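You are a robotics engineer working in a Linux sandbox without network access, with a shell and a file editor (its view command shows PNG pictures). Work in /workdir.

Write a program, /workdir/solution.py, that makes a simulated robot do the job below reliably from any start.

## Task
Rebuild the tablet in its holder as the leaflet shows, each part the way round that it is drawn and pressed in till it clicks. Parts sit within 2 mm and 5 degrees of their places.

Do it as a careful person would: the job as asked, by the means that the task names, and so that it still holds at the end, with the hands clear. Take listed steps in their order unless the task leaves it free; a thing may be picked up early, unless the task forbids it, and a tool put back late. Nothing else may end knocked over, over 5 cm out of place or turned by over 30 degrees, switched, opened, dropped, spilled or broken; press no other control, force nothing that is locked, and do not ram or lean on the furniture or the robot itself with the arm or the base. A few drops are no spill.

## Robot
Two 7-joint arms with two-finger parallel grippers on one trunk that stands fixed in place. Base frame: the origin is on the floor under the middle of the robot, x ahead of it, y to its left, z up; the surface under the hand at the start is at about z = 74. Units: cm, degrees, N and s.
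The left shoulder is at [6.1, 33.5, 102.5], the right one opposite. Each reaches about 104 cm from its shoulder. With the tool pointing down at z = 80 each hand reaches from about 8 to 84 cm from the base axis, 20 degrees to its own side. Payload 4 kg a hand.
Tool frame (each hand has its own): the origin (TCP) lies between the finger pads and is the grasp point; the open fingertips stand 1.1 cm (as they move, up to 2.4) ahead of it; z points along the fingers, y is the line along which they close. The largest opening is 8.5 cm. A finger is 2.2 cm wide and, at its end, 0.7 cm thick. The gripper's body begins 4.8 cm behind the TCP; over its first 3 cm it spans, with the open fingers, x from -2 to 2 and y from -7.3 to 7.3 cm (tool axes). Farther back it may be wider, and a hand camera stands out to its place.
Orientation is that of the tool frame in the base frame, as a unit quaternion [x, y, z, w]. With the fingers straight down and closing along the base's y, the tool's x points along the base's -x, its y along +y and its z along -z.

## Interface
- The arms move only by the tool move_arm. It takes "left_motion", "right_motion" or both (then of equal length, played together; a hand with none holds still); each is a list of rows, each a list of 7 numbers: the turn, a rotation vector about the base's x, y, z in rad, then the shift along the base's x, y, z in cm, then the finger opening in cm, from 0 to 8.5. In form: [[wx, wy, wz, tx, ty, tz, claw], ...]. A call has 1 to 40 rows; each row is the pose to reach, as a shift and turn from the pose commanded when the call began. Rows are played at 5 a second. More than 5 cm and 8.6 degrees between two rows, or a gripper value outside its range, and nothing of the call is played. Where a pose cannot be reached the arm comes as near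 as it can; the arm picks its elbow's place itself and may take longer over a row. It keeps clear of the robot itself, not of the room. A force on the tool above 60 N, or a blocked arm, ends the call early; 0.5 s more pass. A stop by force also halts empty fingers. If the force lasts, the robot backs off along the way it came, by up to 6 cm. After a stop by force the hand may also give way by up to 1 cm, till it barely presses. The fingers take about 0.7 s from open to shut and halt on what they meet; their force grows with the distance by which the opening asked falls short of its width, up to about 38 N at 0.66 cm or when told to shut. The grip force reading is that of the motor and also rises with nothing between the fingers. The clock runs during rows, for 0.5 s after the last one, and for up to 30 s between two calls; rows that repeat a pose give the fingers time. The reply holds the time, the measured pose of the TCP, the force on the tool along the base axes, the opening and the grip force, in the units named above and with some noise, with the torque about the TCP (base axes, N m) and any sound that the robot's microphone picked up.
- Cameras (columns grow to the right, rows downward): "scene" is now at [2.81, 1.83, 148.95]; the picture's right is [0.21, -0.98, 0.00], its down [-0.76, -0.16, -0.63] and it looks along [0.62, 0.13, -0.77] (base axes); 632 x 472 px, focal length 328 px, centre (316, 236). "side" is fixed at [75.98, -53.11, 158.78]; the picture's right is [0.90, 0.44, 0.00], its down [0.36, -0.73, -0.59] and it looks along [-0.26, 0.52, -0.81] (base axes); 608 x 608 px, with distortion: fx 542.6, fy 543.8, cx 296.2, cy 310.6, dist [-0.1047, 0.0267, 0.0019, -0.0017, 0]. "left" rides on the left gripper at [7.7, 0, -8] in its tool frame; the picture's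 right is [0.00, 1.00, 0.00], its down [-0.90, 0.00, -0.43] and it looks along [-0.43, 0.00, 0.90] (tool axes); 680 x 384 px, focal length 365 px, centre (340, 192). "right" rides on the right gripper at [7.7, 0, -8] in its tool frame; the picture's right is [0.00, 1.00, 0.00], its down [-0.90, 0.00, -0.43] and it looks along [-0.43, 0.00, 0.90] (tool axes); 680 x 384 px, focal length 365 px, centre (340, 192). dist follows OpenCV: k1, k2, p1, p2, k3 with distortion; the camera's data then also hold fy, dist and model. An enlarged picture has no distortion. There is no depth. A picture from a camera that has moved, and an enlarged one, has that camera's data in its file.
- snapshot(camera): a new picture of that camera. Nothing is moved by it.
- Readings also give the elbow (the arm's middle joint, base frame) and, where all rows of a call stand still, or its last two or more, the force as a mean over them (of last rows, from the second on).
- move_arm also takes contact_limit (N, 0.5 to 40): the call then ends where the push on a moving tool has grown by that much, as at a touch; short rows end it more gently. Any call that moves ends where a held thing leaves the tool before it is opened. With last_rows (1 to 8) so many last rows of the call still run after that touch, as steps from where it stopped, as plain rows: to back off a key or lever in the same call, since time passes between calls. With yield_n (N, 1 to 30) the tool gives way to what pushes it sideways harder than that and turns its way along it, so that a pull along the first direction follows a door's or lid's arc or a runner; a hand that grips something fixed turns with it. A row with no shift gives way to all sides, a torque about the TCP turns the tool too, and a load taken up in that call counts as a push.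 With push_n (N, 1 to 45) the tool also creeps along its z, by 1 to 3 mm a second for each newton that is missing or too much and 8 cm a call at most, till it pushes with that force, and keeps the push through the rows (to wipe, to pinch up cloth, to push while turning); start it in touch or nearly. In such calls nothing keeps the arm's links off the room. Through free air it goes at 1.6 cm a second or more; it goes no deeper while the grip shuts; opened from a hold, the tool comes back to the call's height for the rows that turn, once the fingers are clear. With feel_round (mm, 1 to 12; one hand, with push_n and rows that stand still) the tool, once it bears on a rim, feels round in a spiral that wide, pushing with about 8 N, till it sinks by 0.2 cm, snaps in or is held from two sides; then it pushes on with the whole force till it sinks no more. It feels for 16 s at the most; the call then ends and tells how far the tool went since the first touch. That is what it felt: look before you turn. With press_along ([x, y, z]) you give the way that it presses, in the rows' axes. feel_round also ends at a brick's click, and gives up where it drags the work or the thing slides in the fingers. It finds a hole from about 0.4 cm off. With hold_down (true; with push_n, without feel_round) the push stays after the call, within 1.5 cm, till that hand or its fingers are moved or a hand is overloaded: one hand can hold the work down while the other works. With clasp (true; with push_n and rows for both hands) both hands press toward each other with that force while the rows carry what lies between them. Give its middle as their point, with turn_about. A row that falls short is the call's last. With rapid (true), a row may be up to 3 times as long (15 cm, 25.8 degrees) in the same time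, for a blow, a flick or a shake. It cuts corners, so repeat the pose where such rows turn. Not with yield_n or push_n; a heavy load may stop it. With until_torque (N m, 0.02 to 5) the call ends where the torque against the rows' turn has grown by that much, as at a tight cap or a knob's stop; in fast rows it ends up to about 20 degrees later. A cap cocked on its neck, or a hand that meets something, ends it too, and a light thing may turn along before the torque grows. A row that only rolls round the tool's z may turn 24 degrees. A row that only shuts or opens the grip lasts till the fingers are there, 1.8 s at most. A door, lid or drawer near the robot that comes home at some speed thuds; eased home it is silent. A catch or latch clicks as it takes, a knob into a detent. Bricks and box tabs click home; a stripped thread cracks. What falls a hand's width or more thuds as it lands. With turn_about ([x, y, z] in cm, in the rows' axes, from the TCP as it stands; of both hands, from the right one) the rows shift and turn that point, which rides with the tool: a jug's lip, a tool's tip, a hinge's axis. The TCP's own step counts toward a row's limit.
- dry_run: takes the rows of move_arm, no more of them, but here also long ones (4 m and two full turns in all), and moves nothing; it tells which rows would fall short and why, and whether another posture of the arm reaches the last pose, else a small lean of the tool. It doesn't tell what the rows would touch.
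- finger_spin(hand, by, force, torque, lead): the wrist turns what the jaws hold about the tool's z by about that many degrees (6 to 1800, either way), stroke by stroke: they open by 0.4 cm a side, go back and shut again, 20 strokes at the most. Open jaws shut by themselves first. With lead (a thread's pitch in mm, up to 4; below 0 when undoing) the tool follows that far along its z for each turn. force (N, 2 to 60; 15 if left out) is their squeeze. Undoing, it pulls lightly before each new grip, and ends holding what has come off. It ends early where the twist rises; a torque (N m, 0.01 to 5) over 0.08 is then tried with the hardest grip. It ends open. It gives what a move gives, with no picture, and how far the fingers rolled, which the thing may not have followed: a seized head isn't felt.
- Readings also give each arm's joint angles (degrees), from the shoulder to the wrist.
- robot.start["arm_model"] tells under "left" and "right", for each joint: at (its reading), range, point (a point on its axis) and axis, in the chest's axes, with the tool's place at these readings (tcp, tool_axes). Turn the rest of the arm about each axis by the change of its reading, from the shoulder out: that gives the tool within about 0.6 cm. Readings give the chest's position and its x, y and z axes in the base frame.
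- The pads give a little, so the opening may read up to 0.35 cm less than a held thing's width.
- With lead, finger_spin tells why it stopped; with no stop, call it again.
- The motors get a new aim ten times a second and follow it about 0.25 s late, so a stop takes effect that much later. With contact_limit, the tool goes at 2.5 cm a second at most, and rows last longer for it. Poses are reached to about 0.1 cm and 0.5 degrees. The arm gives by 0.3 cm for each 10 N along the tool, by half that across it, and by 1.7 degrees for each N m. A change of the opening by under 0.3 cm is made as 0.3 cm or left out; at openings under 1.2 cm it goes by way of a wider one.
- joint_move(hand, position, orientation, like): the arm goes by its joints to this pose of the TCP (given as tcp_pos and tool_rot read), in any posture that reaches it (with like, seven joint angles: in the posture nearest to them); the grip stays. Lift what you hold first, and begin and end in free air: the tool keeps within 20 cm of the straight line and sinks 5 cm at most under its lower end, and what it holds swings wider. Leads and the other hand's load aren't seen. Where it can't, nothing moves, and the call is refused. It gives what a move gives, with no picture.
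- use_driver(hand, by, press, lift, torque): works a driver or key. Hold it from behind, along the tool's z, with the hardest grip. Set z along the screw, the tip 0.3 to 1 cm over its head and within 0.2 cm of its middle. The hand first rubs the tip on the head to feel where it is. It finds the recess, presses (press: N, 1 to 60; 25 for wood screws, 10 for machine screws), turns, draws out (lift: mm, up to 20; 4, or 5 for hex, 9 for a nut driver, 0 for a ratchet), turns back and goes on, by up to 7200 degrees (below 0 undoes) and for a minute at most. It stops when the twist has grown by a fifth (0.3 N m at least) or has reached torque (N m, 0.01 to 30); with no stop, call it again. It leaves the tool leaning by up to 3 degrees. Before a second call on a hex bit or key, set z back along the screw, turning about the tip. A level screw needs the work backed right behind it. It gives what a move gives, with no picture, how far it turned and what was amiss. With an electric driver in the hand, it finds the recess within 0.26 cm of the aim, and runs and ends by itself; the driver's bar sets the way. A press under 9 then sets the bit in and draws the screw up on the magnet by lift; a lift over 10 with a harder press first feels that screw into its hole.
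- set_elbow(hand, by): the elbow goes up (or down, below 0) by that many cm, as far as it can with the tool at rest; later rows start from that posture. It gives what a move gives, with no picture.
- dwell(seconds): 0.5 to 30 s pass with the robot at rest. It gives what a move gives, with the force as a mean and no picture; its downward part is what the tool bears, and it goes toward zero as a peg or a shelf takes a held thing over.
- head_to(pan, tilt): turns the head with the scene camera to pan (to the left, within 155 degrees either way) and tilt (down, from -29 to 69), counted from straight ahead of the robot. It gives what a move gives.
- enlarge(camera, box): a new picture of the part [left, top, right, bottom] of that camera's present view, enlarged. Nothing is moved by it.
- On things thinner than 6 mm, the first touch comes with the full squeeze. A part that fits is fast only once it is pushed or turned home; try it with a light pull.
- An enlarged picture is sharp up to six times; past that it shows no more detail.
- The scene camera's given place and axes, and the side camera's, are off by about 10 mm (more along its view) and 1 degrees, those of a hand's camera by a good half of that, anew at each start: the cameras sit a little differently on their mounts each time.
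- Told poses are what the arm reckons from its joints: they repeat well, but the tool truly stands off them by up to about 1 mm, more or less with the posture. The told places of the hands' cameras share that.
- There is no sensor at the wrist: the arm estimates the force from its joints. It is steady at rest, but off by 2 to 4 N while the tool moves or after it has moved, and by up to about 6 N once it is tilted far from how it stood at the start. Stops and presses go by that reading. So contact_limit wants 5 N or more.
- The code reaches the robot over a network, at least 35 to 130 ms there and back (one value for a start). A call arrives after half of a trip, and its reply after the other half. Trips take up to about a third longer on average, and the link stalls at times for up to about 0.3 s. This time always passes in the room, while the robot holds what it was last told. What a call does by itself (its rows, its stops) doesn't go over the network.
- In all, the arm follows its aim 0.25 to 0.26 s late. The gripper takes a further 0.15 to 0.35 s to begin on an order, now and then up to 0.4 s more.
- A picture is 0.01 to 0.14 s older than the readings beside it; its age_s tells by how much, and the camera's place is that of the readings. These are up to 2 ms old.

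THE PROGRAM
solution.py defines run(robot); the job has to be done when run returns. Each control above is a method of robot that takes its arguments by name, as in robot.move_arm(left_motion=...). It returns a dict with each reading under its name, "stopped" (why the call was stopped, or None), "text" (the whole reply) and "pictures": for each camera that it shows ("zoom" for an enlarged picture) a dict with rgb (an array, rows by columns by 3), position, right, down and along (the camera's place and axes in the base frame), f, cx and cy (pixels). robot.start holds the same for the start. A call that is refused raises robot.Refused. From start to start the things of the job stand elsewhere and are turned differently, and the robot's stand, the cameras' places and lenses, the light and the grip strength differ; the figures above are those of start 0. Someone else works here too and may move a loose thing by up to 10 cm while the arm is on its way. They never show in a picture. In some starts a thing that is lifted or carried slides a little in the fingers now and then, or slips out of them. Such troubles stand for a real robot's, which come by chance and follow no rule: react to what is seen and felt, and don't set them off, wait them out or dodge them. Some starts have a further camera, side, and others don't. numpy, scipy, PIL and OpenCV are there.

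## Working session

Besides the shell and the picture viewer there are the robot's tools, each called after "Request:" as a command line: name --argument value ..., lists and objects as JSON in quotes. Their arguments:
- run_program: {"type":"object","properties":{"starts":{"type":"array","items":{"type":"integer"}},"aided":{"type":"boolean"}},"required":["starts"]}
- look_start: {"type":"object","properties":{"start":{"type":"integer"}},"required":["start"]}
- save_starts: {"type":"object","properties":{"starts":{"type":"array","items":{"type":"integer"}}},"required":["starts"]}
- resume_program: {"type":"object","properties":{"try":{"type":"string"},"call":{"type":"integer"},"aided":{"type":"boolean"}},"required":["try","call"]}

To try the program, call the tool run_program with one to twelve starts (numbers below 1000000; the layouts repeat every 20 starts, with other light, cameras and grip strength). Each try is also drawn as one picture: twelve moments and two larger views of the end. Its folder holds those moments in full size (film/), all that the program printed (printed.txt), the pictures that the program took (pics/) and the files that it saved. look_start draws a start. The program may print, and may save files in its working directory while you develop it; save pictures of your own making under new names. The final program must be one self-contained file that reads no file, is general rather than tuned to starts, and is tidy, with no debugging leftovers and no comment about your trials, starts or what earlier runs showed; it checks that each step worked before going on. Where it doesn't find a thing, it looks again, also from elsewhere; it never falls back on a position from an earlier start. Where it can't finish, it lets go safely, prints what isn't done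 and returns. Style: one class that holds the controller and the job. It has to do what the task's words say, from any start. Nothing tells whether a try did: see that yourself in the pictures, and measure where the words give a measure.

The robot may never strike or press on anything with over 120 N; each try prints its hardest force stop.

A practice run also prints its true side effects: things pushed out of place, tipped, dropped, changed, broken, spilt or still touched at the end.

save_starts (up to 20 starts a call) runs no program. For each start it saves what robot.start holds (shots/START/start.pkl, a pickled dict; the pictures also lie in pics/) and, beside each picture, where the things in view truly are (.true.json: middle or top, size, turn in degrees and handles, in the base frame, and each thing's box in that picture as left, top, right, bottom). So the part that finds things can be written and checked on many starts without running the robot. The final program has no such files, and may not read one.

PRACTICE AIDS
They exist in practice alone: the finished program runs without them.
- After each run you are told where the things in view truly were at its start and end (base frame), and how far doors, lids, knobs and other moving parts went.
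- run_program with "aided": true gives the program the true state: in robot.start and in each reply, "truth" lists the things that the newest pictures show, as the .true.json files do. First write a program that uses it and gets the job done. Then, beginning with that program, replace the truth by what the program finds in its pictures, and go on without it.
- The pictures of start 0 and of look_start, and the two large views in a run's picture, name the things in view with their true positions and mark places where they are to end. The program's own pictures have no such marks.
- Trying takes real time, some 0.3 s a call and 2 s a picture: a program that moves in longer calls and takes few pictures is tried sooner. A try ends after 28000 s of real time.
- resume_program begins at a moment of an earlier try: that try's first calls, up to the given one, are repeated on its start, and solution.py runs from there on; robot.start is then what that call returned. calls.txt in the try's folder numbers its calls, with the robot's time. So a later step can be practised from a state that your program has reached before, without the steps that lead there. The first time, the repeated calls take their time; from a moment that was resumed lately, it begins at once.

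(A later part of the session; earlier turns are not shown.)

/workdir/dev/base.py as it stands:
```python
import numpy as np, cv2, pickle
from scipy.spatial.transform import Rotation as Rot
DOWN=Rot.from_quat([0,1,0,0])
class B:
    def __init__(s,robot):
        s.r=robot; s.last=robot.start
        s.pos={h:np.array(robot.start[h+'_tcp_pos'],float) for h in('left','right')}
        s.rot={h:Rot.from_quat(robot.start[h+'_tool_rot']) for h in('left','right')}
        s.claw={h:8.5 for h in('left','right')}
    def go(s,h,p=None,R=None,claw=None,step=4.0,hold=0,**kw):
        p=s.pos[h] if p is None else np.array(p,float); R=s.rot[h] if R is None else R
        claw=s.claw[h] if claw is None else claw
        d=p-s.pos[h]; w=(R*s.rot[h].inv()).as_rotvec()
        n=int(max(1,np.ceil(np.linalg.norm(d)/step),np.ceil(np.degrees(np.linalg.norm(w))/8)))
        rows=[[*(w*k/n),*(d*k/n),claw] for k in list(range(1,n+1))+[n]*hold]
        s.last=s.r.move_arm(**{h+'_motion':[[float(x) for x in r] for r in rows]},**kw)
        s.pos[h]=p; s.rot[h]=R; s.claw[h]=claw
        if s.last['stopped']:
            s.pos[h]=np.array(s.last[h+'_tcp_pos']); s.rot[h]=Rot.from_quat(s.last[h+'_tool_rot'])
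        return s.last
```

View /workdir/dev/tablet.png

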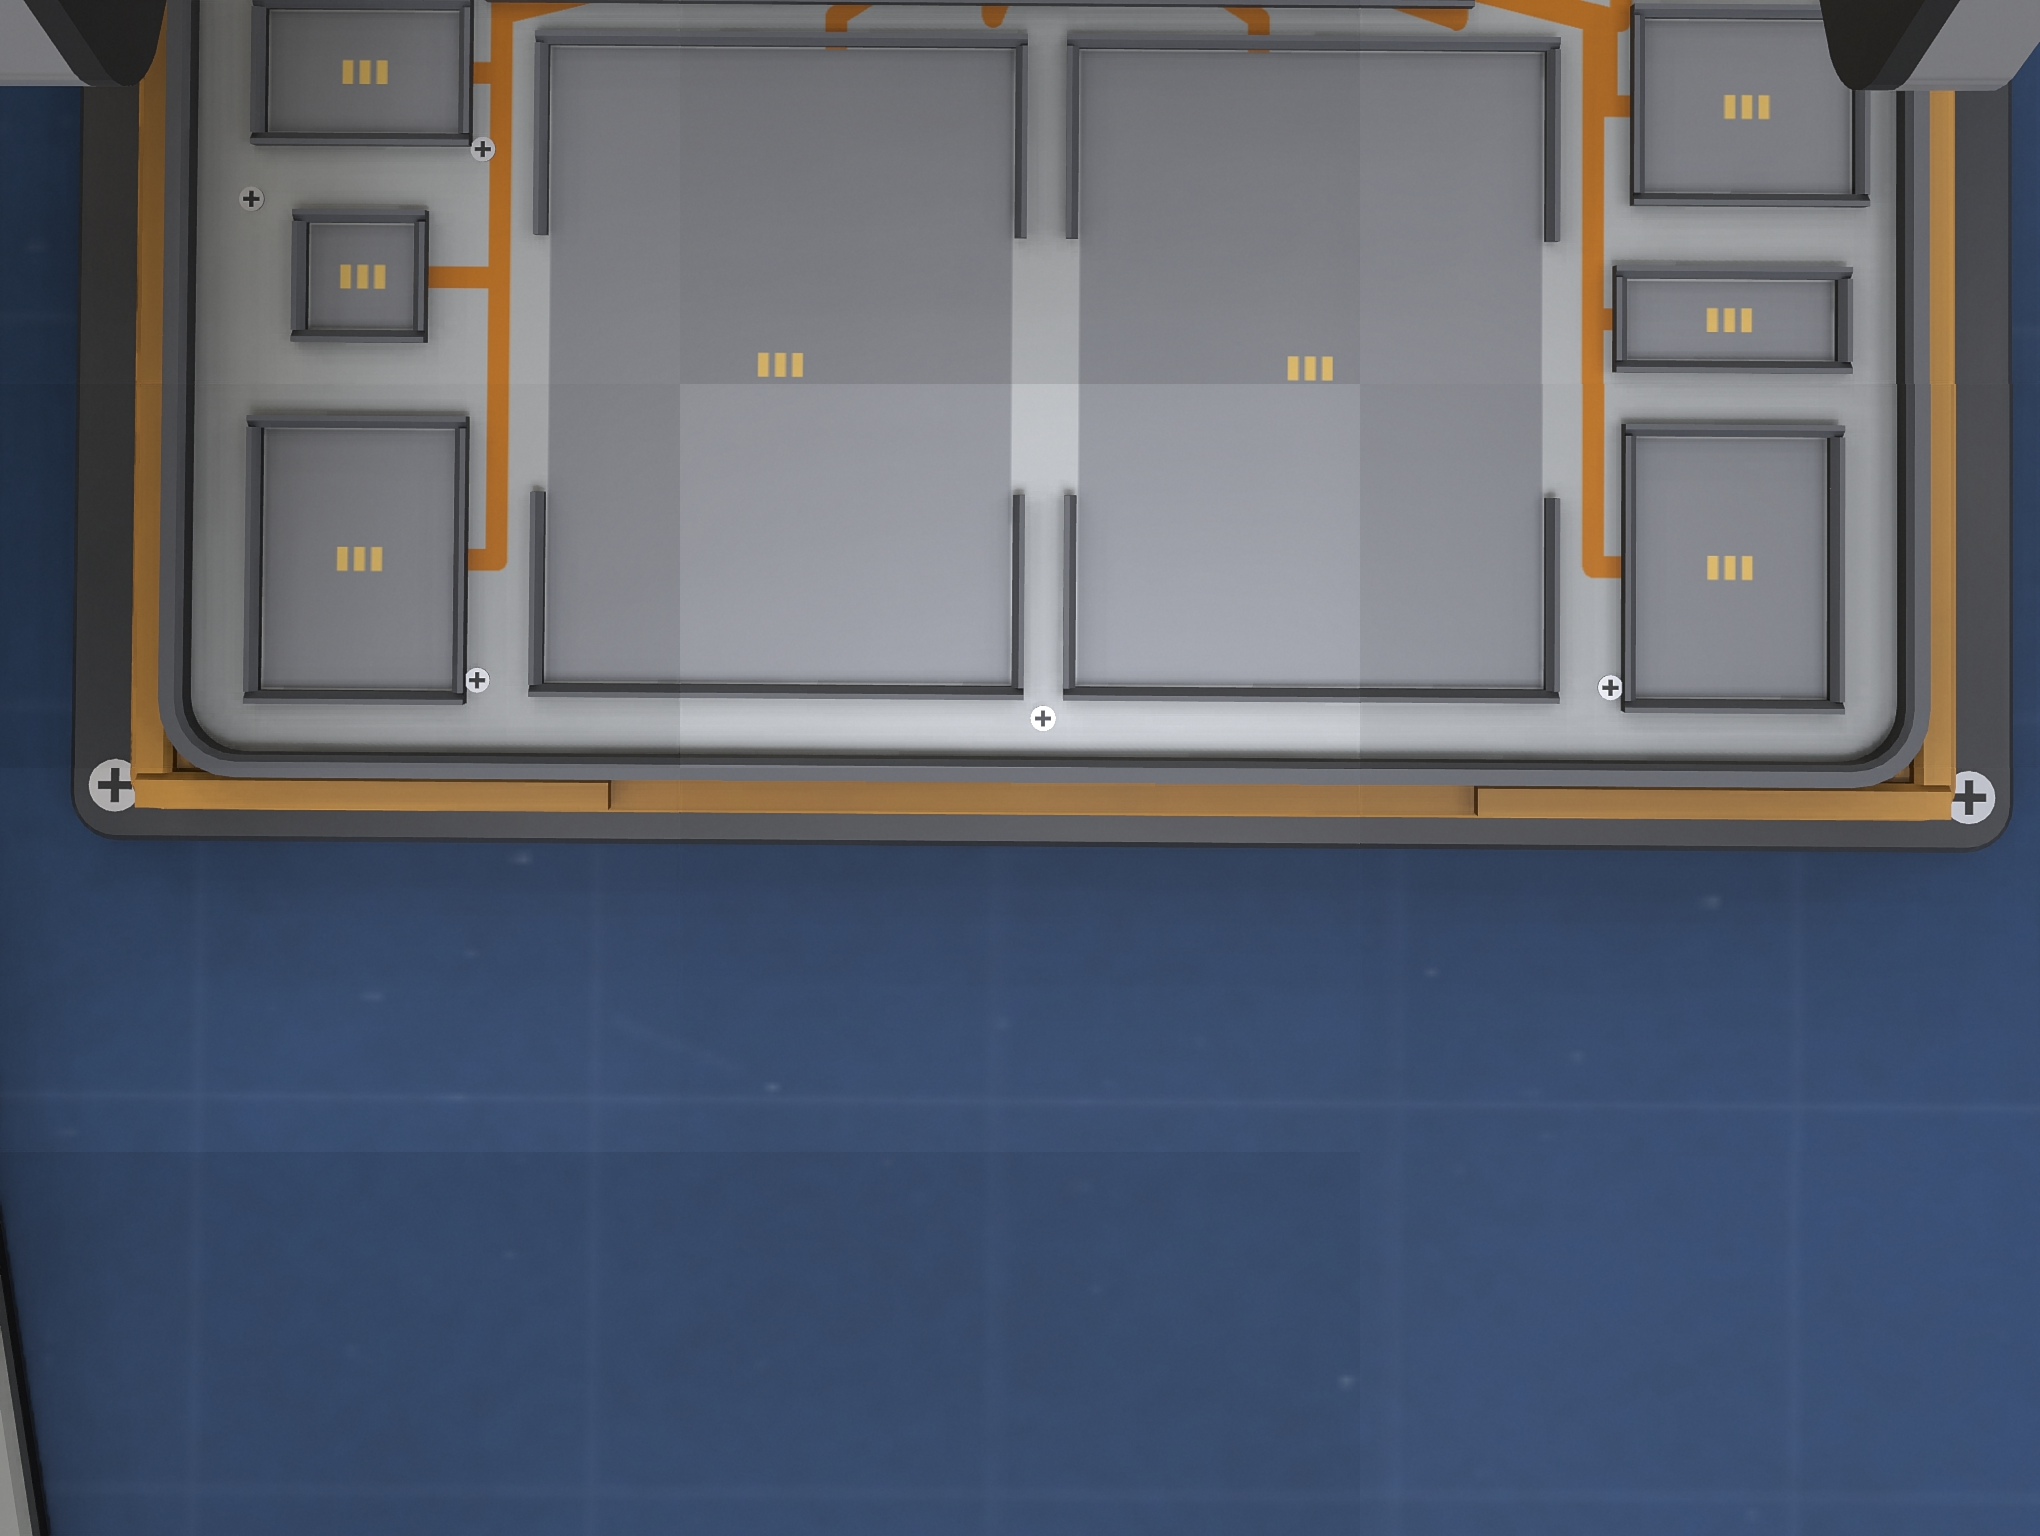

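View /workdir/dev/small.png

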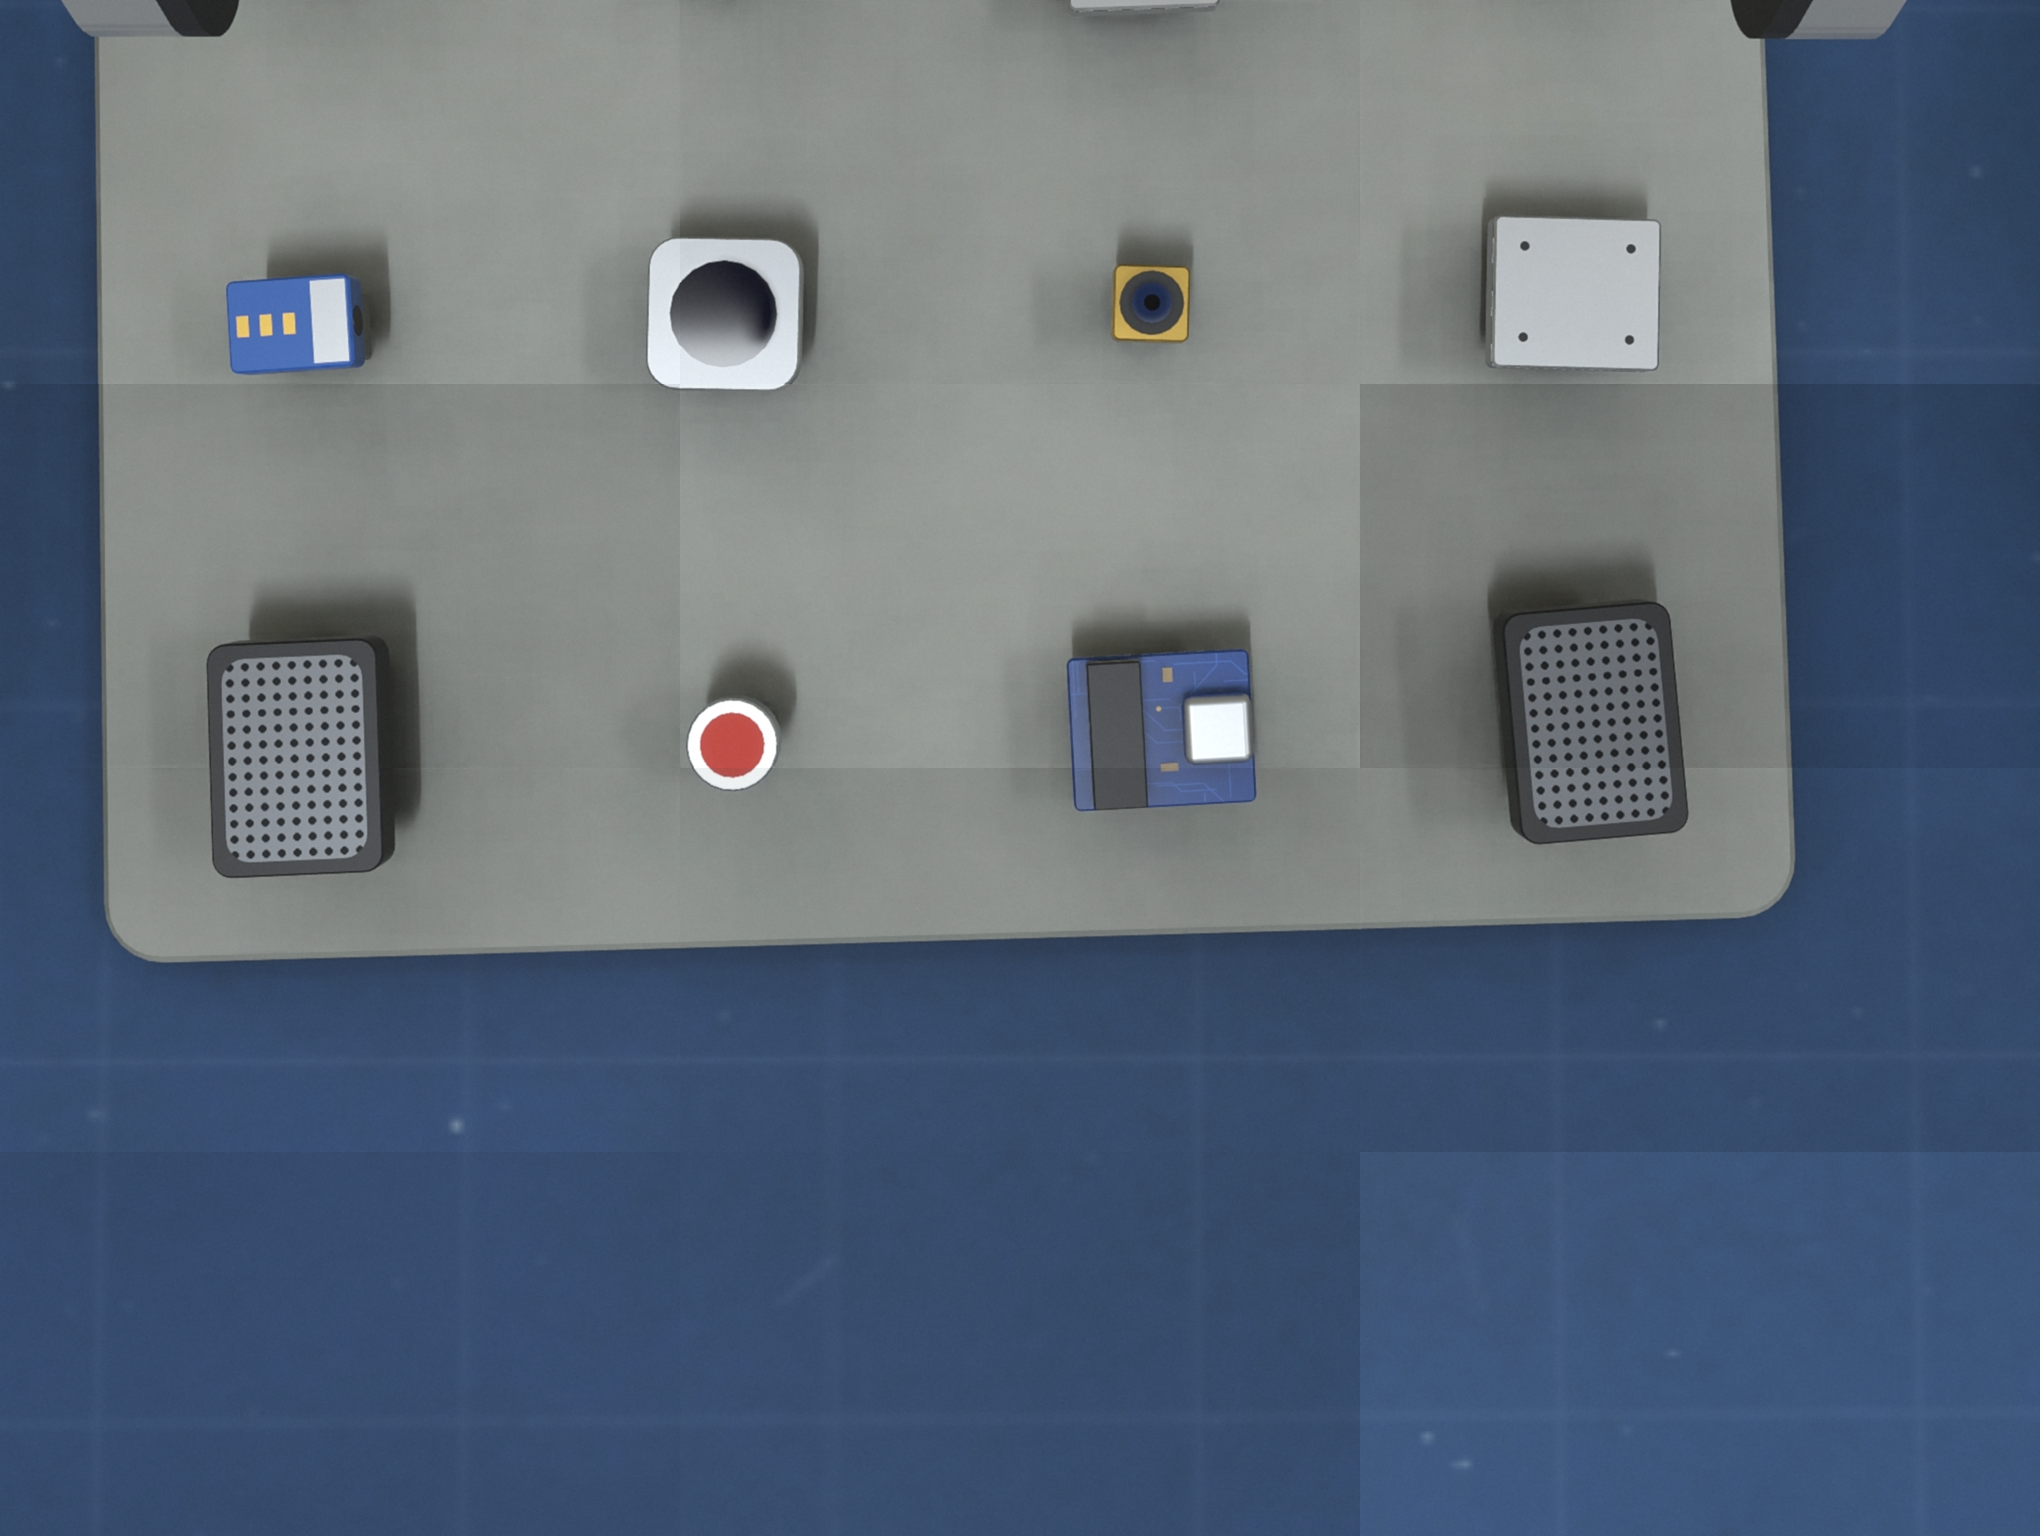

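View /workdir/dev/big.png

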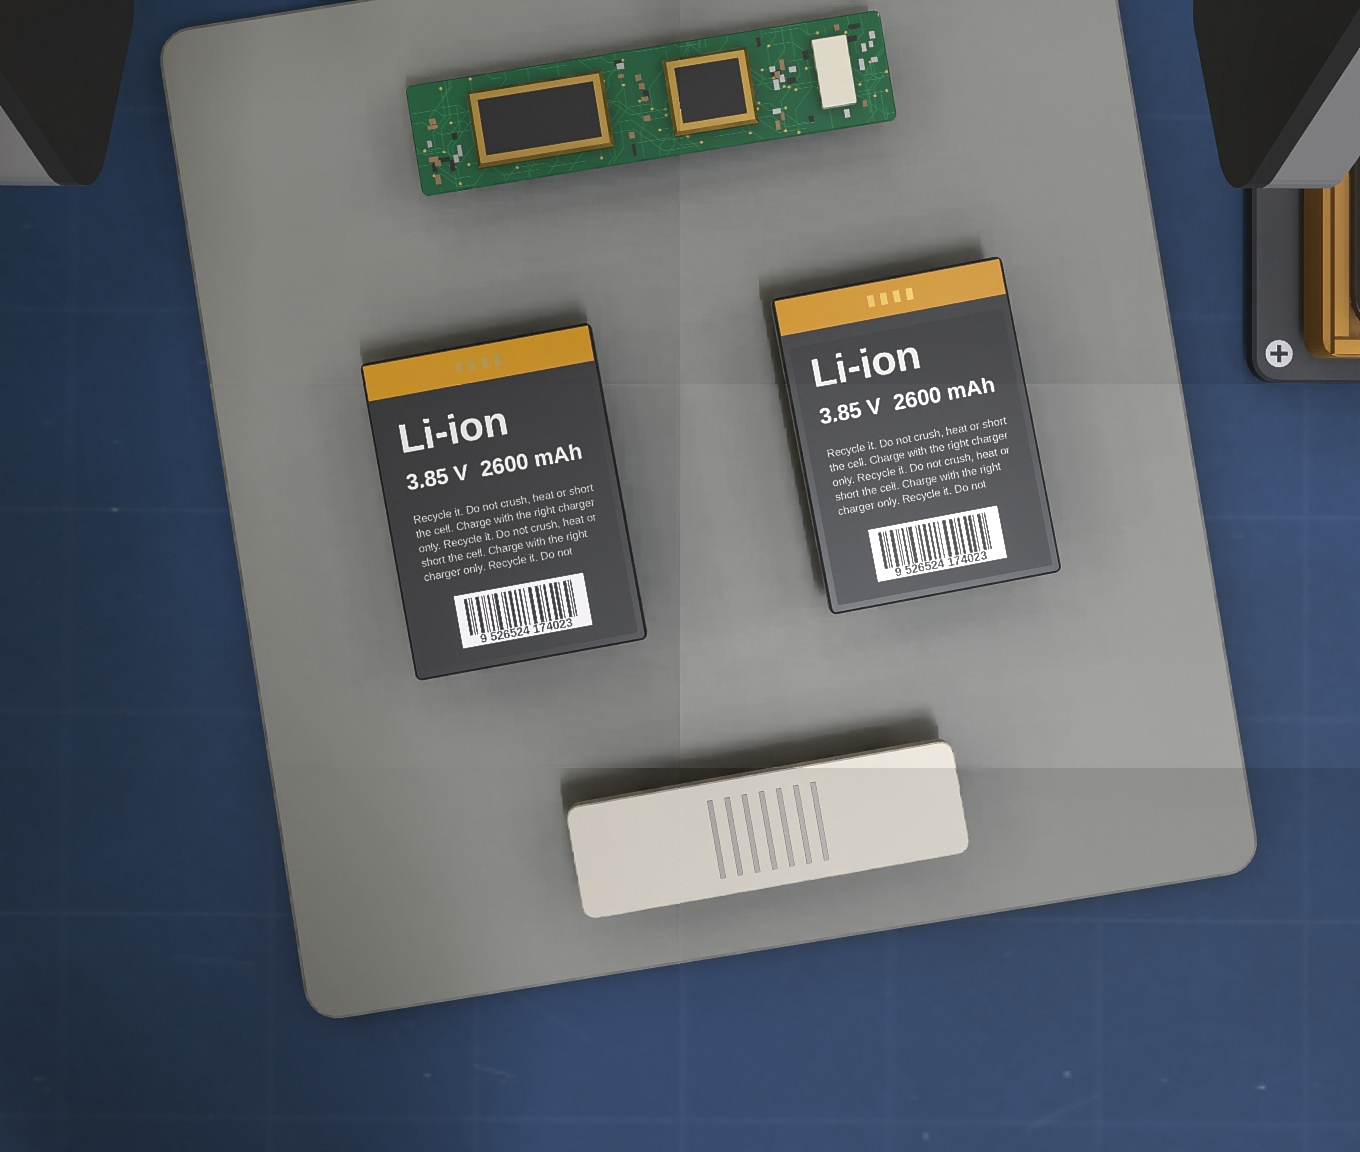

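View /workdir/dev/small_side.png

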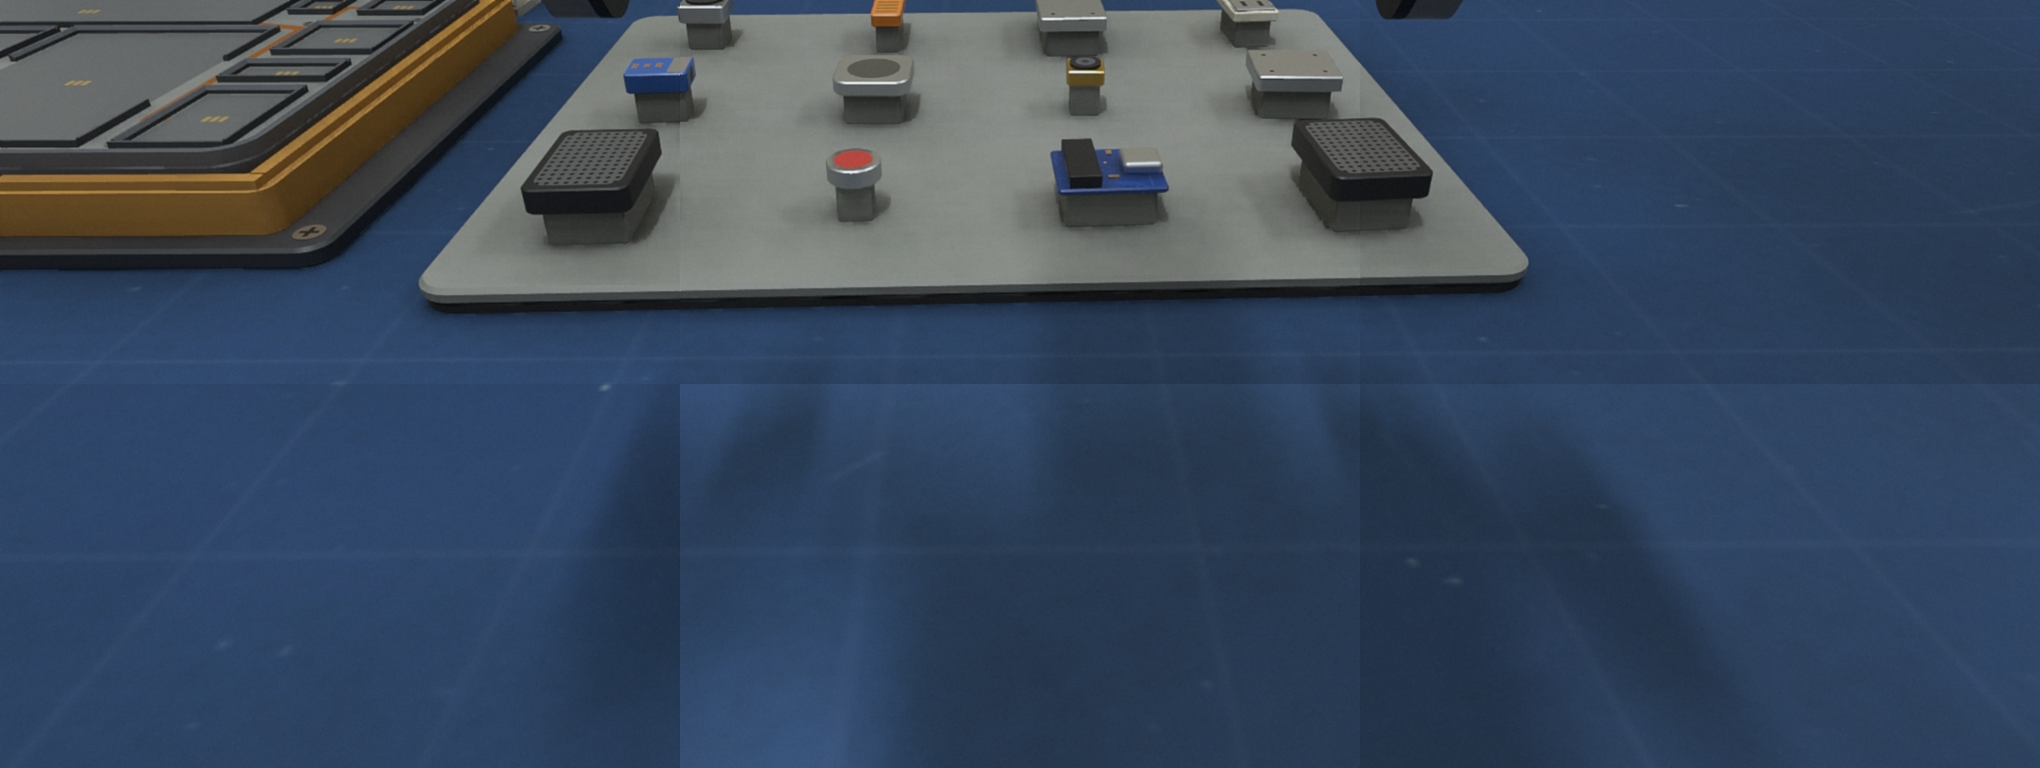

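View /workdir/dev/cover.png

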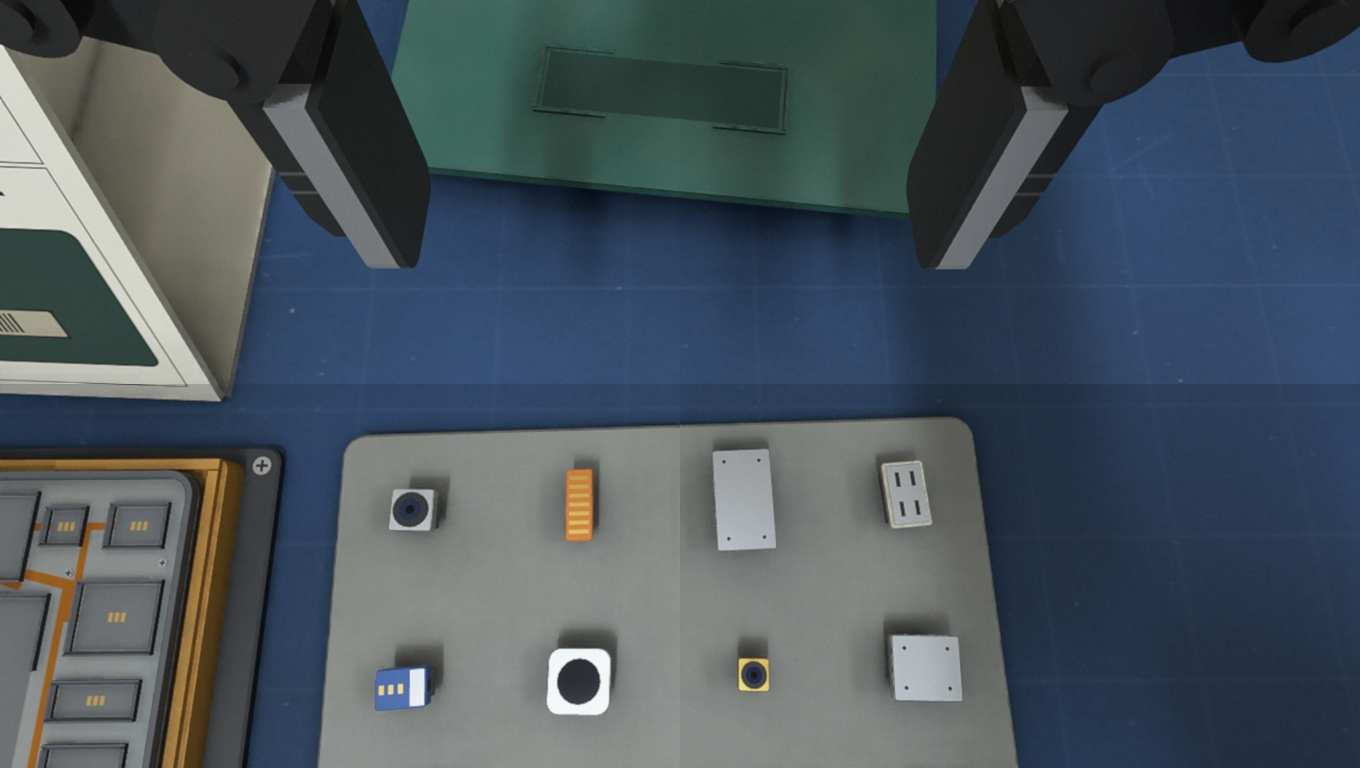

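```bash
cd /workdir
cat dev/base.py > solution.py; cat >> solution.py <<'E'
def proj(p,X):
    d=np.array(X)-p['position']; z=d@p['along']
    return np.array([p['cx']+p['f']*(d@p['right'])/z,p['cy']+p['f']*(d@p['down'])/z])
def zoom(b,h,X,z):
    R=b.rot[h].as_matrix(); 
    p=dict(position=b.pos[h]+R@[7.6,0,-8],right=R@[0,1,0],down=R@[-.9023,0,-.431],along=R@[-.431,0,.9023],f=364.8,cx=340,cy=192)
    u,v=proj(p,X); w,hh=340/z,192/z
    u=np.clip(u,w,680-w); v=np.clip(v,hh,384-hh)
    return b.r.enlarge(camera=h,box=[u-w,v-hh,u+w,v+hh])['pictures']['zoom']
def view(b,h,X,yaw,pitch,roll,dist):
    R=Rot.from_euler('z',yaw,degrees=True)*Rot.from_euler('x',roll,degrees=True)*Rot.from_euler('y',pitch,degrees=True)*DOWN
    a=np.radians(14); d=np.array([-np.sin(a),0,np.cos(a)])
    p=np.array(X)-R.apply(np.array([7.6,0,-8])+d*dist)
    b.go(h,p,R,hold=2)
def run(robot):
    b=B(robot); out=[]
    T=[59,12.4,76]
    for h in ('left','right'):
        if h=='right':
            b.go('left',[45,40,105],DOWN)
        for yaw,pitch,roll,dist in [(0,0,0,26),(0,-20,0,26),(0,14,0,26),(0,-40,0,26),(35,-10,0,26),(70,0,0,28),(-35,-10,0,26),(0,-10,25,26),(0,-10,-25,26),(0,-10,0,36),(0,0,0,26)]:
            view(b,h,T,yaw,pitch,roll,dist)
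            p=zoom(b,h,T,1.8*dist/26)
            out.append((h,dict(p),{k:v for k,v in b.last.items() if k not in('pictures','truth')},b.pos[h].copy(),b.rot[h].as_quat()))
            print(h,np.round(b.pos[h],2),b.last[h+'_tcp_pos'],b.last['stopped'],b.last[h+'_joint angles'])
    pickle.dump(out,open('cal.pkl','wb'))
    # finger tip heights
    h='right'
    b.go(h,[42,-15,85],DOWN)
    for w in (8.5,7,5.5,4,3,2,1,0):
        b.go(h,[42,-15,77.3],claw=w,hold=4)
        r=b.go(h,[42,-15,74.3],step=0.15,contact_limit=8)
        z1=r[h+'_tcp_pos'][2]
        r2=robot.dwell(seconds=0.6)
        print(w,r[h+'_grip_width'],z1,r[h+'_force'],r2[h+'_tcp_pos'],r2[h+'_force'],r['stopped'])
        if w==8.5: print(r['text'])
        b.go(h,[42,-15,77.3])
E
```

```text
(no output)
```

Request:
run_program --starts '[0]'

```text
start 0: the program ran to its end; ended at 119 s after 78 calls; force stops 0; side effects: none; picture: runs/005_start0/film.png
truly, at the start (base frame, cm): main board middle [59.0, 38.5, 75.7], turned -80.0 degrees; large camera middle [65.0, -5.4, 75.8], turned -91.0 degrees; small camera middle [59.6, -16.7, 75.8], turned -92.0 degrees; card reader middle [65.4, -22.2, 75.7], turned 5.0 degrees; vibration motor middle [53.9, -11.3, 75.7], turned -87.0 degrees; headphone socket middle [59.4, -5.5, 75.8], turned -86.0 degrees; charging board middle [54.0, -16.9, 75.7], turned -87.0 degrees; antenna module middle [65.1, -11.0, 75.7], turned 1.0 degrees; loudspeaker middle [53.8, -5.7, 75.8], turned -88.0 degrees; loudspeaker middle [54.2, -22.5, 75.8], turned -85.0 degrees; tablet battery middle [49.7, 41.8, 75.7], turned -79.0 degrees; tablet battery middle [51.3, 32.3, 75.7], turned -79.0 degrees; wide shield middle [65.2, -16.6, 75.7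], turned 2.0 degrees; small shield middle [59.8, -22.3, 75.7], turned -92.0 degrees; back cover middle [82.5, -14.1, 77.0], turned -96.0 degrees; camera window middle [59.5, -11.1, 75.7], turned -91.0 degrees
truly, at the end (base frame, cm): main board middle [59.0, 38.5, 75.7], turned -80.0 degrees; large camera middle [65.0, -5.4, 75.8], turned -91.0 degrees; small camera middle [59.6, -16.7, 75.8], turned -92.0 degrees; card reader middle [65.4, -22.2, 75.7], turned 5.0 degrees; vibration motor middle [53.9, -11.3, 75.7], turned -87.0 degrees; headphone socket middle [59.4, -5.5, 75.8], turned -86.0 degrees; charging board middle [54.0, -16.9, 75.7], turned -87.0 degrees; antenna module middle [65.1, -11.0, 75.7], turned 1.0 degrees; loudspeaker middle [53.8, -5.7, 75.8], turned -88.0 degrees; loudspeaker middle [54.2, -22.5, 75.8], turned -85.0 degrees; tablet battery middle [49.7, 41.8, 75.7], turned -79.0 degrees; tablet battery middle [51.3, 32.3, 75.7], turned -79.0 degrees; wide shield middle [65.2, -16.6, 75.7], turned 2.0 degrees; small shield middle [59.8, -22.3, 75.7], turned -92.0 degrees; back cover middle [82.5, -14.1, 77.0], turned -96.0 degrees; camera window middle [59.5, -11.1, 75.7], turned -91.0 degrees
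rot: [0.0, 1.0, 0.0, -0.001]
left_force: [0.5, 0.8, -1.4]
left_torque: [-0.22, 0.19, 0.01]
left_grip_width: 8.52
left_grip_force: 0.0
left_joint angles: [-47.8, 19.3, -51.4, 90.2, 15.2, 78.0, 174.7]
left_elbow: [14.41, 43.39, 142.4]
right_tcp_pos: [37.8, -16.08, 75.43]
right_tool_rot: [0.006, 0.993, 0.014, 0.119]
right_force: [1.3, -0.7, 2.7]
right_torque: [-0.3, 0.4, 0.03]
right_grip_width: 8.52
right_grip_force: 0.3
right_joint angles: [-13.4, 75.4, -81.3, 134.0, 98.1, 79.3, 57.5]
right_elbow: [45.19, -43.5, 113.7]
right joints allow a turn about the tool's z of: [230.0, -120.0]
chest position: [0.0, 0.01, 102.47]
chest axes: [[1.0, 0.0, 0.0], [0.0, 1.0, 0.0], [0.0, 0.0, 1.0]]
head pan, tilt: [12.2, 50.6]
stopped in row 17 (right hand): the force on the tool changed by as much as was asked; the commanded pose now lies on the row's line, as far along as the tool got
7 7.03 75.94 [1.7, -0.2, 2.1] [41.95, -14.94, 75.94] [2.1, 0.2, 2.2] stopped in row 13 (right hand): the force on the tool changed by as much as was asked; the commanded pose now lies on the row's line, as far along as the tool got
5.5 5.52 76.3 [1.2, 0.2, 2.2] [42.03, -15.08, 76.3] [1.4, 0.2, 2.1] stopped in row 10 (right hand): the force on the tool changed by as much as was asked; the commanded pose now lies on the row's line, as far along as the tool got
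4 4.03 76.51 [0.0, 0.1, 0.0] [41.99, -14.95, 76.51] [0.1, 0.0, -0.2] stopped in row 9 (right hand): the force on the tool changed by as much as was asked; the commanded pose now lies on the row's line, as far along as the tool got
3 3.0 76.59 [-0.4, -0.5, 1.7] [42.03, -15.0, 76.59] [-0.3, -0.5, 1.6] stopped in row 8 (right hand): the force on the tool changed by as much as was asked; the commanded pose now lies on the row's line, as far along as the tool got
2 1.99 76.66 [0.1, -0.9, 2.2] [41.9, -15.03, 76.66] [0.2, -0.9, 2.2] stopped in row 8 (right hand): the force on the tool changed by as much as was asked; the commanded pose now lies on the row's line, as far along as the tool got
1 1.03 76.67 [-0.4, 0.5, 1.5] [42.09, -14.97, 76.67] [-0.4, 0.7, 1.2] stopped in row 9 (right hand): the force on the tool changed by as much as was asked; the commanded pose now lies on the row's line, as far along as the tool got
0 0.0 76.58 [0.6, -0.7, 2.4] [41.93, -15.04, 76.58] [0.5, -0.8, 2.2] stopped in row 8 (right hand): the force on the tool changed by as much as was asked; the commanded pose now lies on the row's line, as far along as the tool got
```

```bash
cd /workdir; head -26 runs/005_start0/printed.txt | cut -c1-220
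```

```text
left [60.31 12.4  93.23] [60.36, 12.36, 93.25] None [8.6, 44.6, -25.4, 65.0, 18.2, 74.1, 147.5]
left [54.34 12.4  92.64] [54.3, 12.41, 92.64] None [10.9, 27.6, -25.1, 101.1, 34.3, 41.0, 124.3]
left [64.44 12.4  92.4 ] [64.42, 12.4, 92.38] None [12.4, 65.2, -27.3, 24.0, 18.7, 105.9, 155.9]
left [48.93 12.4  90.04] [48.9, 12.4, 90.03] None [36.4, 22.6, -6.6, 129.1, 97.4, 28.1, 48.0]
left [57.61 11.42 93.19] [57.57, 11.41, 93.14] None [12.8, 38.8, -26.4, 77.6, 28.1, 65.7, 100.0]
left [59.28 13.18 95.17] [59.31, 13.18, 95.15] None [9.4, 41.6, -22.1, 66.1, 14.9, 75.1, 79.9]
left [57.61 13.38 93.19] [57.62, 13.37, 93.15] None [-8.6, 41.2, -49.3, 84.5, 34.2, 59.5, 168.9]
left [57.3   5.13 91.58] [57.3, 5.11, 91.56] None [30.6, 52.2, -25.6, 59.6, 43.7, 87.4, 124.3]
left [57.3  19.67 91.58] [57.33, 19.62, 91.6] None [-32.7, 43.0, -55.5, 96.7, 18.3, 41.0, 156.0]
left [ 53.23  12.4  102.33] [53.2, 12.36, 102.36] None [-1.7, 29.3, -45.1, 81.6, 28.1, 70.4, 133.8]
left [60.31 12.4  93.23] [60.35, 12.39, 93.23] None [2.3, 48.3, -41.0, 64.4, 30.0, 77.4, 140.4]
right [60.31 12.4  93.23] [60.04, 11.97, 93.32] None [39.6, 73.1, -42.8, 1.1, 42.5, 105.9, 139.7]
right [54.34 12.4  92.64] [54.08, 11.96, 92.64] None [31.7, 49.8, -40.4, 66.2, 51.4, 68.1, 103.5]
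right [64.44 12.4  92.4 ] [60.25, 11.82, 92.48] None [38.9, 73.5, -43.2, 1.9, 42.3, 105.2, 139.5]
right [48.93 12.4  90.04] [44.66, 11.84, 90.17] None [73.6, 41.8, 1.3, 101.7, 77.9, 50.7, 46.2]
right [57.61 11.42 93.19] [53.34, 10.92, 93.26] None [18.5, 44.9, -48.3, 81.7, 52.0, 50.2, 135.2]
right [59.28 13.18 95.17] [55.02, 12.67, 95.27] None [16.5, 74.4, -102.8, 55.5, 84.7, 95.4, 175.4]
right [57.61 13.38 93.19] [53.32, 12.81, 93.34] None [35.7, 68.8, -76.5, 46.5, 87.8, 104.6, 68.0]
right [57.3   5.13 91.58] [53.09, 4.59, 91.63] None [-6.6, 70.5, -94.0, 103.7, 98.8, 69.4, 71.5]
right [57.3  19.67 91.58] [53.09, 18.56, 91.71] None [58.3, 77.3, -64.0, 8.1, 94.9, 107.1, 126.9]
right [ 53.23  12.4  102.33] [48.93, 11.25, 102.47] None [22.2, 57.2, -86.8, 70.2, 82.0, 96.8, 89.1]
right [60.31 12.4  93.23] [56.1, 11.27, 93.3] None [20.9, 68.3, -84.7, 56.9, 81.9, 92.8, 102.4]
8.5 8.52 75.43 [1.3, -0.7, 2.7] [37.8, -16.08, 75.43] [1.6, -0.8, 3.0] stopped in row 17 (right hand): the force on the tool changed by as much as was asked; the commanded pose now lies on the row's line, as far along as
time_s: 69.5
left_tcp_pos: [44.97, 39.96, 104.99]
left_tool_rot: [0.0, 1.0, 0.0, -0.001]
```

View /workdir/runs/005_start0/film.png

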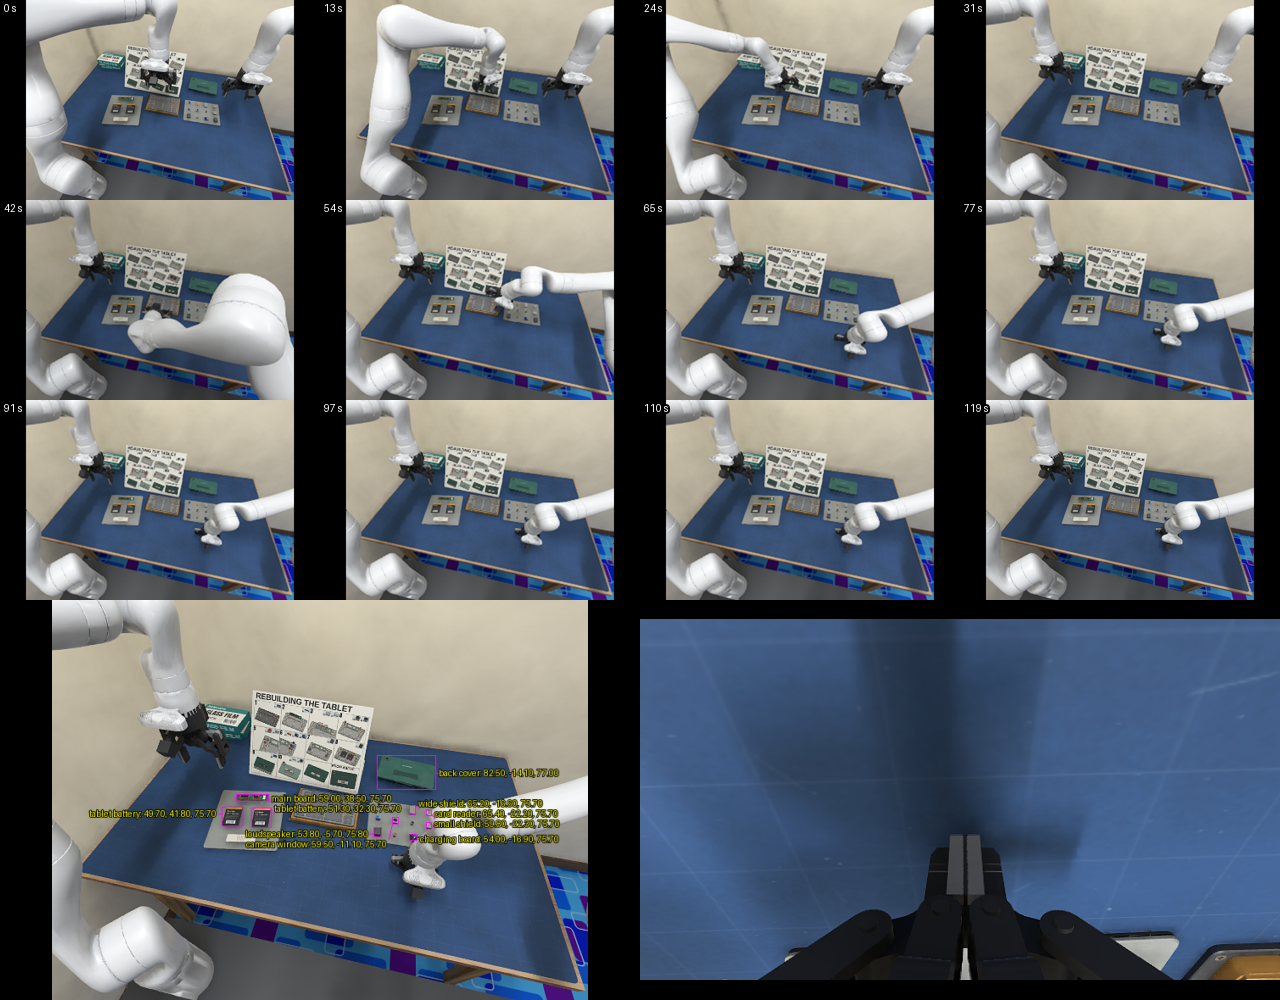

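```bash
cd /workdir; cat > dev/v.py <<'E'
import numpy as np, cv2, pickle, json
from scipy.spatial.transform import Rotation as Rot
from scipy.optimize import least_squares
def camR(p):
    R=np.array([p['right'],p['down'],p['along']],float).T
    u,_,vt=np.linalg.svd(R); return u@vt
def corrected(p,c):
    R=camR(p); return np.array(p['position'])+R@c[:3], R@Rot.from_rotvec(c[3:]).as_matrix()
def proj(p,X,c=np.zeros(6)):
    o,R=corrected(p,c); d=(np.array(X)-o)@R
    return np.stack([p['cx']+p['f']*d[...,0]/d[...,2],p['cy']+p['f']*d[...,1]/d[...,2]],-1)
def back(p,uv,z,c=np.zeros(6)):
    o,R=corrected(p,c); uv=np.array(uv,float)
    d=np.stack([(uv[...,0]-p['cx'])/p['f'],(uv[...,1]-p['cy'])/p['f'],np.ones(uv.shape[:-1])],-1)@R.T
    return o+d*((z-o[2])/d[...,2])[...,None]
def rect(p,ctr,yaw,size,res,c=np.zeros(6)):
    # top view, u along yaw to the right, v up
    W,H=int(size[0]*res),int(size[1]*res)
    u,v=np.meshgrid((np.arange(W)-(W-1)/2)/res,-(np.arange(H)-(H-1)/2)/res)
    a=np.radians(yaw); X=np.stack([ctr[0]+u*np.cos(a)-v*np.sin(a),ctr[1]+u*np.sin(a)+v*np.cos(a),np.full(u.shape,ctr[2])],-1)
    uv=(proj(p,X,c)-0.5).astype(np.float32)
    return cv2.remap(p['rgb'],uv[...,0],uv[...,1],cv2.INTER_CUBIC)
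def marks(p,z=76):
    im=p['rgb'].astype(np.float32)
    y=((im[...,0]+im[...,1])/2-im[...,2])
    yn=y/(im.mean(2)+20)
    m=(yn>0.15).astype(np.uint8)
    m=cv2.dilate(m,np.ones((3,3),np.uint8))
    n,lab,st,ce=cv2.connectedComponentsWithStats(m)
    out=[]
    for k in range(1,n):
        x0,y0,w,h,a=st[k]
        if a<15 or a>900 or x0<2 or y0<2 or x0+w>678 or y0+h>382: continue
        ys,xs=np.nonzero(lab==k)
        ring=cv2.dilate((lab==k).astype(np.uint8),np.ones((5,5),np.uint8)).astype(bool)&(lab!=k)
        wgt=np.clip(y[ys,xs]-np.median(y[ring]),0,None)
        X=back(p,np.stack([xs+.5,ys+.5],-1),z)[:,:2]
        c=(X*wgt[:,None]).sum(0)/wgt.sum(); C=np.cov(X.T,aweights=wgt); e=np.sqrt(np.linalg.eigvalsh(C))
        if 0.12<e[1]<0.21 and 0.06<e[0]<0.125:
            out.append([(xs*wgt).sum()/wgt.sum()+.5,(ys*wgt).sum()/wgt.sum()+.5])
    return np.array(out).reshape(-1,2)
E
cat > dev/ba.py <<'E'
import sys; sys.path.insert(0,'dev')
from v import *
np.set_printoptions(precision=3,suppress=True,linewidth=160)
D=pickle.load(open('runs/005_start0/cal.pkl','rb'))
p=D[0][1]; m=marks(p); X=back(p,m,76); print(X)
for h,p,r,cp,cq in D[:11]:
    R=Rot.from_quat(r[h+'_tool_rot']).as_matrix()
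    print(len(marks(p)), R.T@(p['position']-np.array(r[h+'_tcp_pos'])), R.T@p['along'], np.degrees((Rot.from_quat(cq).inv()*Rot.from_matrix(R)).as_rotvec()))
E
python3 dev/ba.py
```

```text
[[55.466  4.239 76.   ]
 [55.499 20.064 76.   ]
 [57.751  9.08  76.   ]
 [57.758 15.207 76.   ]
 [58.325  4.239 76.   ]
 [58.759 20.056 76.   ]
 [60.792  4.04  76.   ]
 [61.132 20.05  76.   ]
 [61.806  9.759 76.   ]
 [61.822 14.51  76.   ]
 [63.378 12.923 76.   ]
 [63.601 20.041 76.   ]
 [63.654  3.84  76.   ]
 [63.658  6.208 76.   ]
 [63.597 18.934 76.   ]]
15 [ 7.63 -0.04 -7.99] [-0.432 -0.     0.902] [0. 0. 0.]
15 [ 7.573 -0.032 -7.956] [-0.431 -0.     0.902] [-0.02  -0.036 -0.113]
15 [ 7.612 -0.026 -7.995] [-0.431  0.002  0.902] [0.327 0.009 0.156]
14 [ 7.631 -0.03  -7.913] [-0.432  0.001  0.902] [ 0.108  0.122 -0.039]/workdir/dev/v.py:38: RuntimeWarning: invalid value encountered in divide
  c=(X*wgt[:,None]).sum(0)/wgt.sum(); C=np.cov(X.T,aweights=wgt); e=np.sqrt(np.linalg.eigvalsh(C))
Traceback (most recent call last):
  File "/workdir/dev/ba.py", line 8, in <module>
    print(len(marks(p)), R.T@(p['position']-np.array(r[h+'_tcp_pos'])), R.T@p['along'], np.degrees((Rot.from_quat(cq).inv()*Rot.from_matrix(R)).as_rotvec()))
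              ~~~~~^^^
  File "/workdir/dev/v.py", line 38, in marks
    c=(X*wgt[:,None]).sum(0)/wgt.sum(); C=np.cov(X.T,aweights=wgt); e=np.sqrt(np.linalg.eigvalsh(C))
                                          ~~~~~~^^^^^^^^^^^^^^^^^^
ZeroDivisionError: Weights sum to zero, can't be normalized
```

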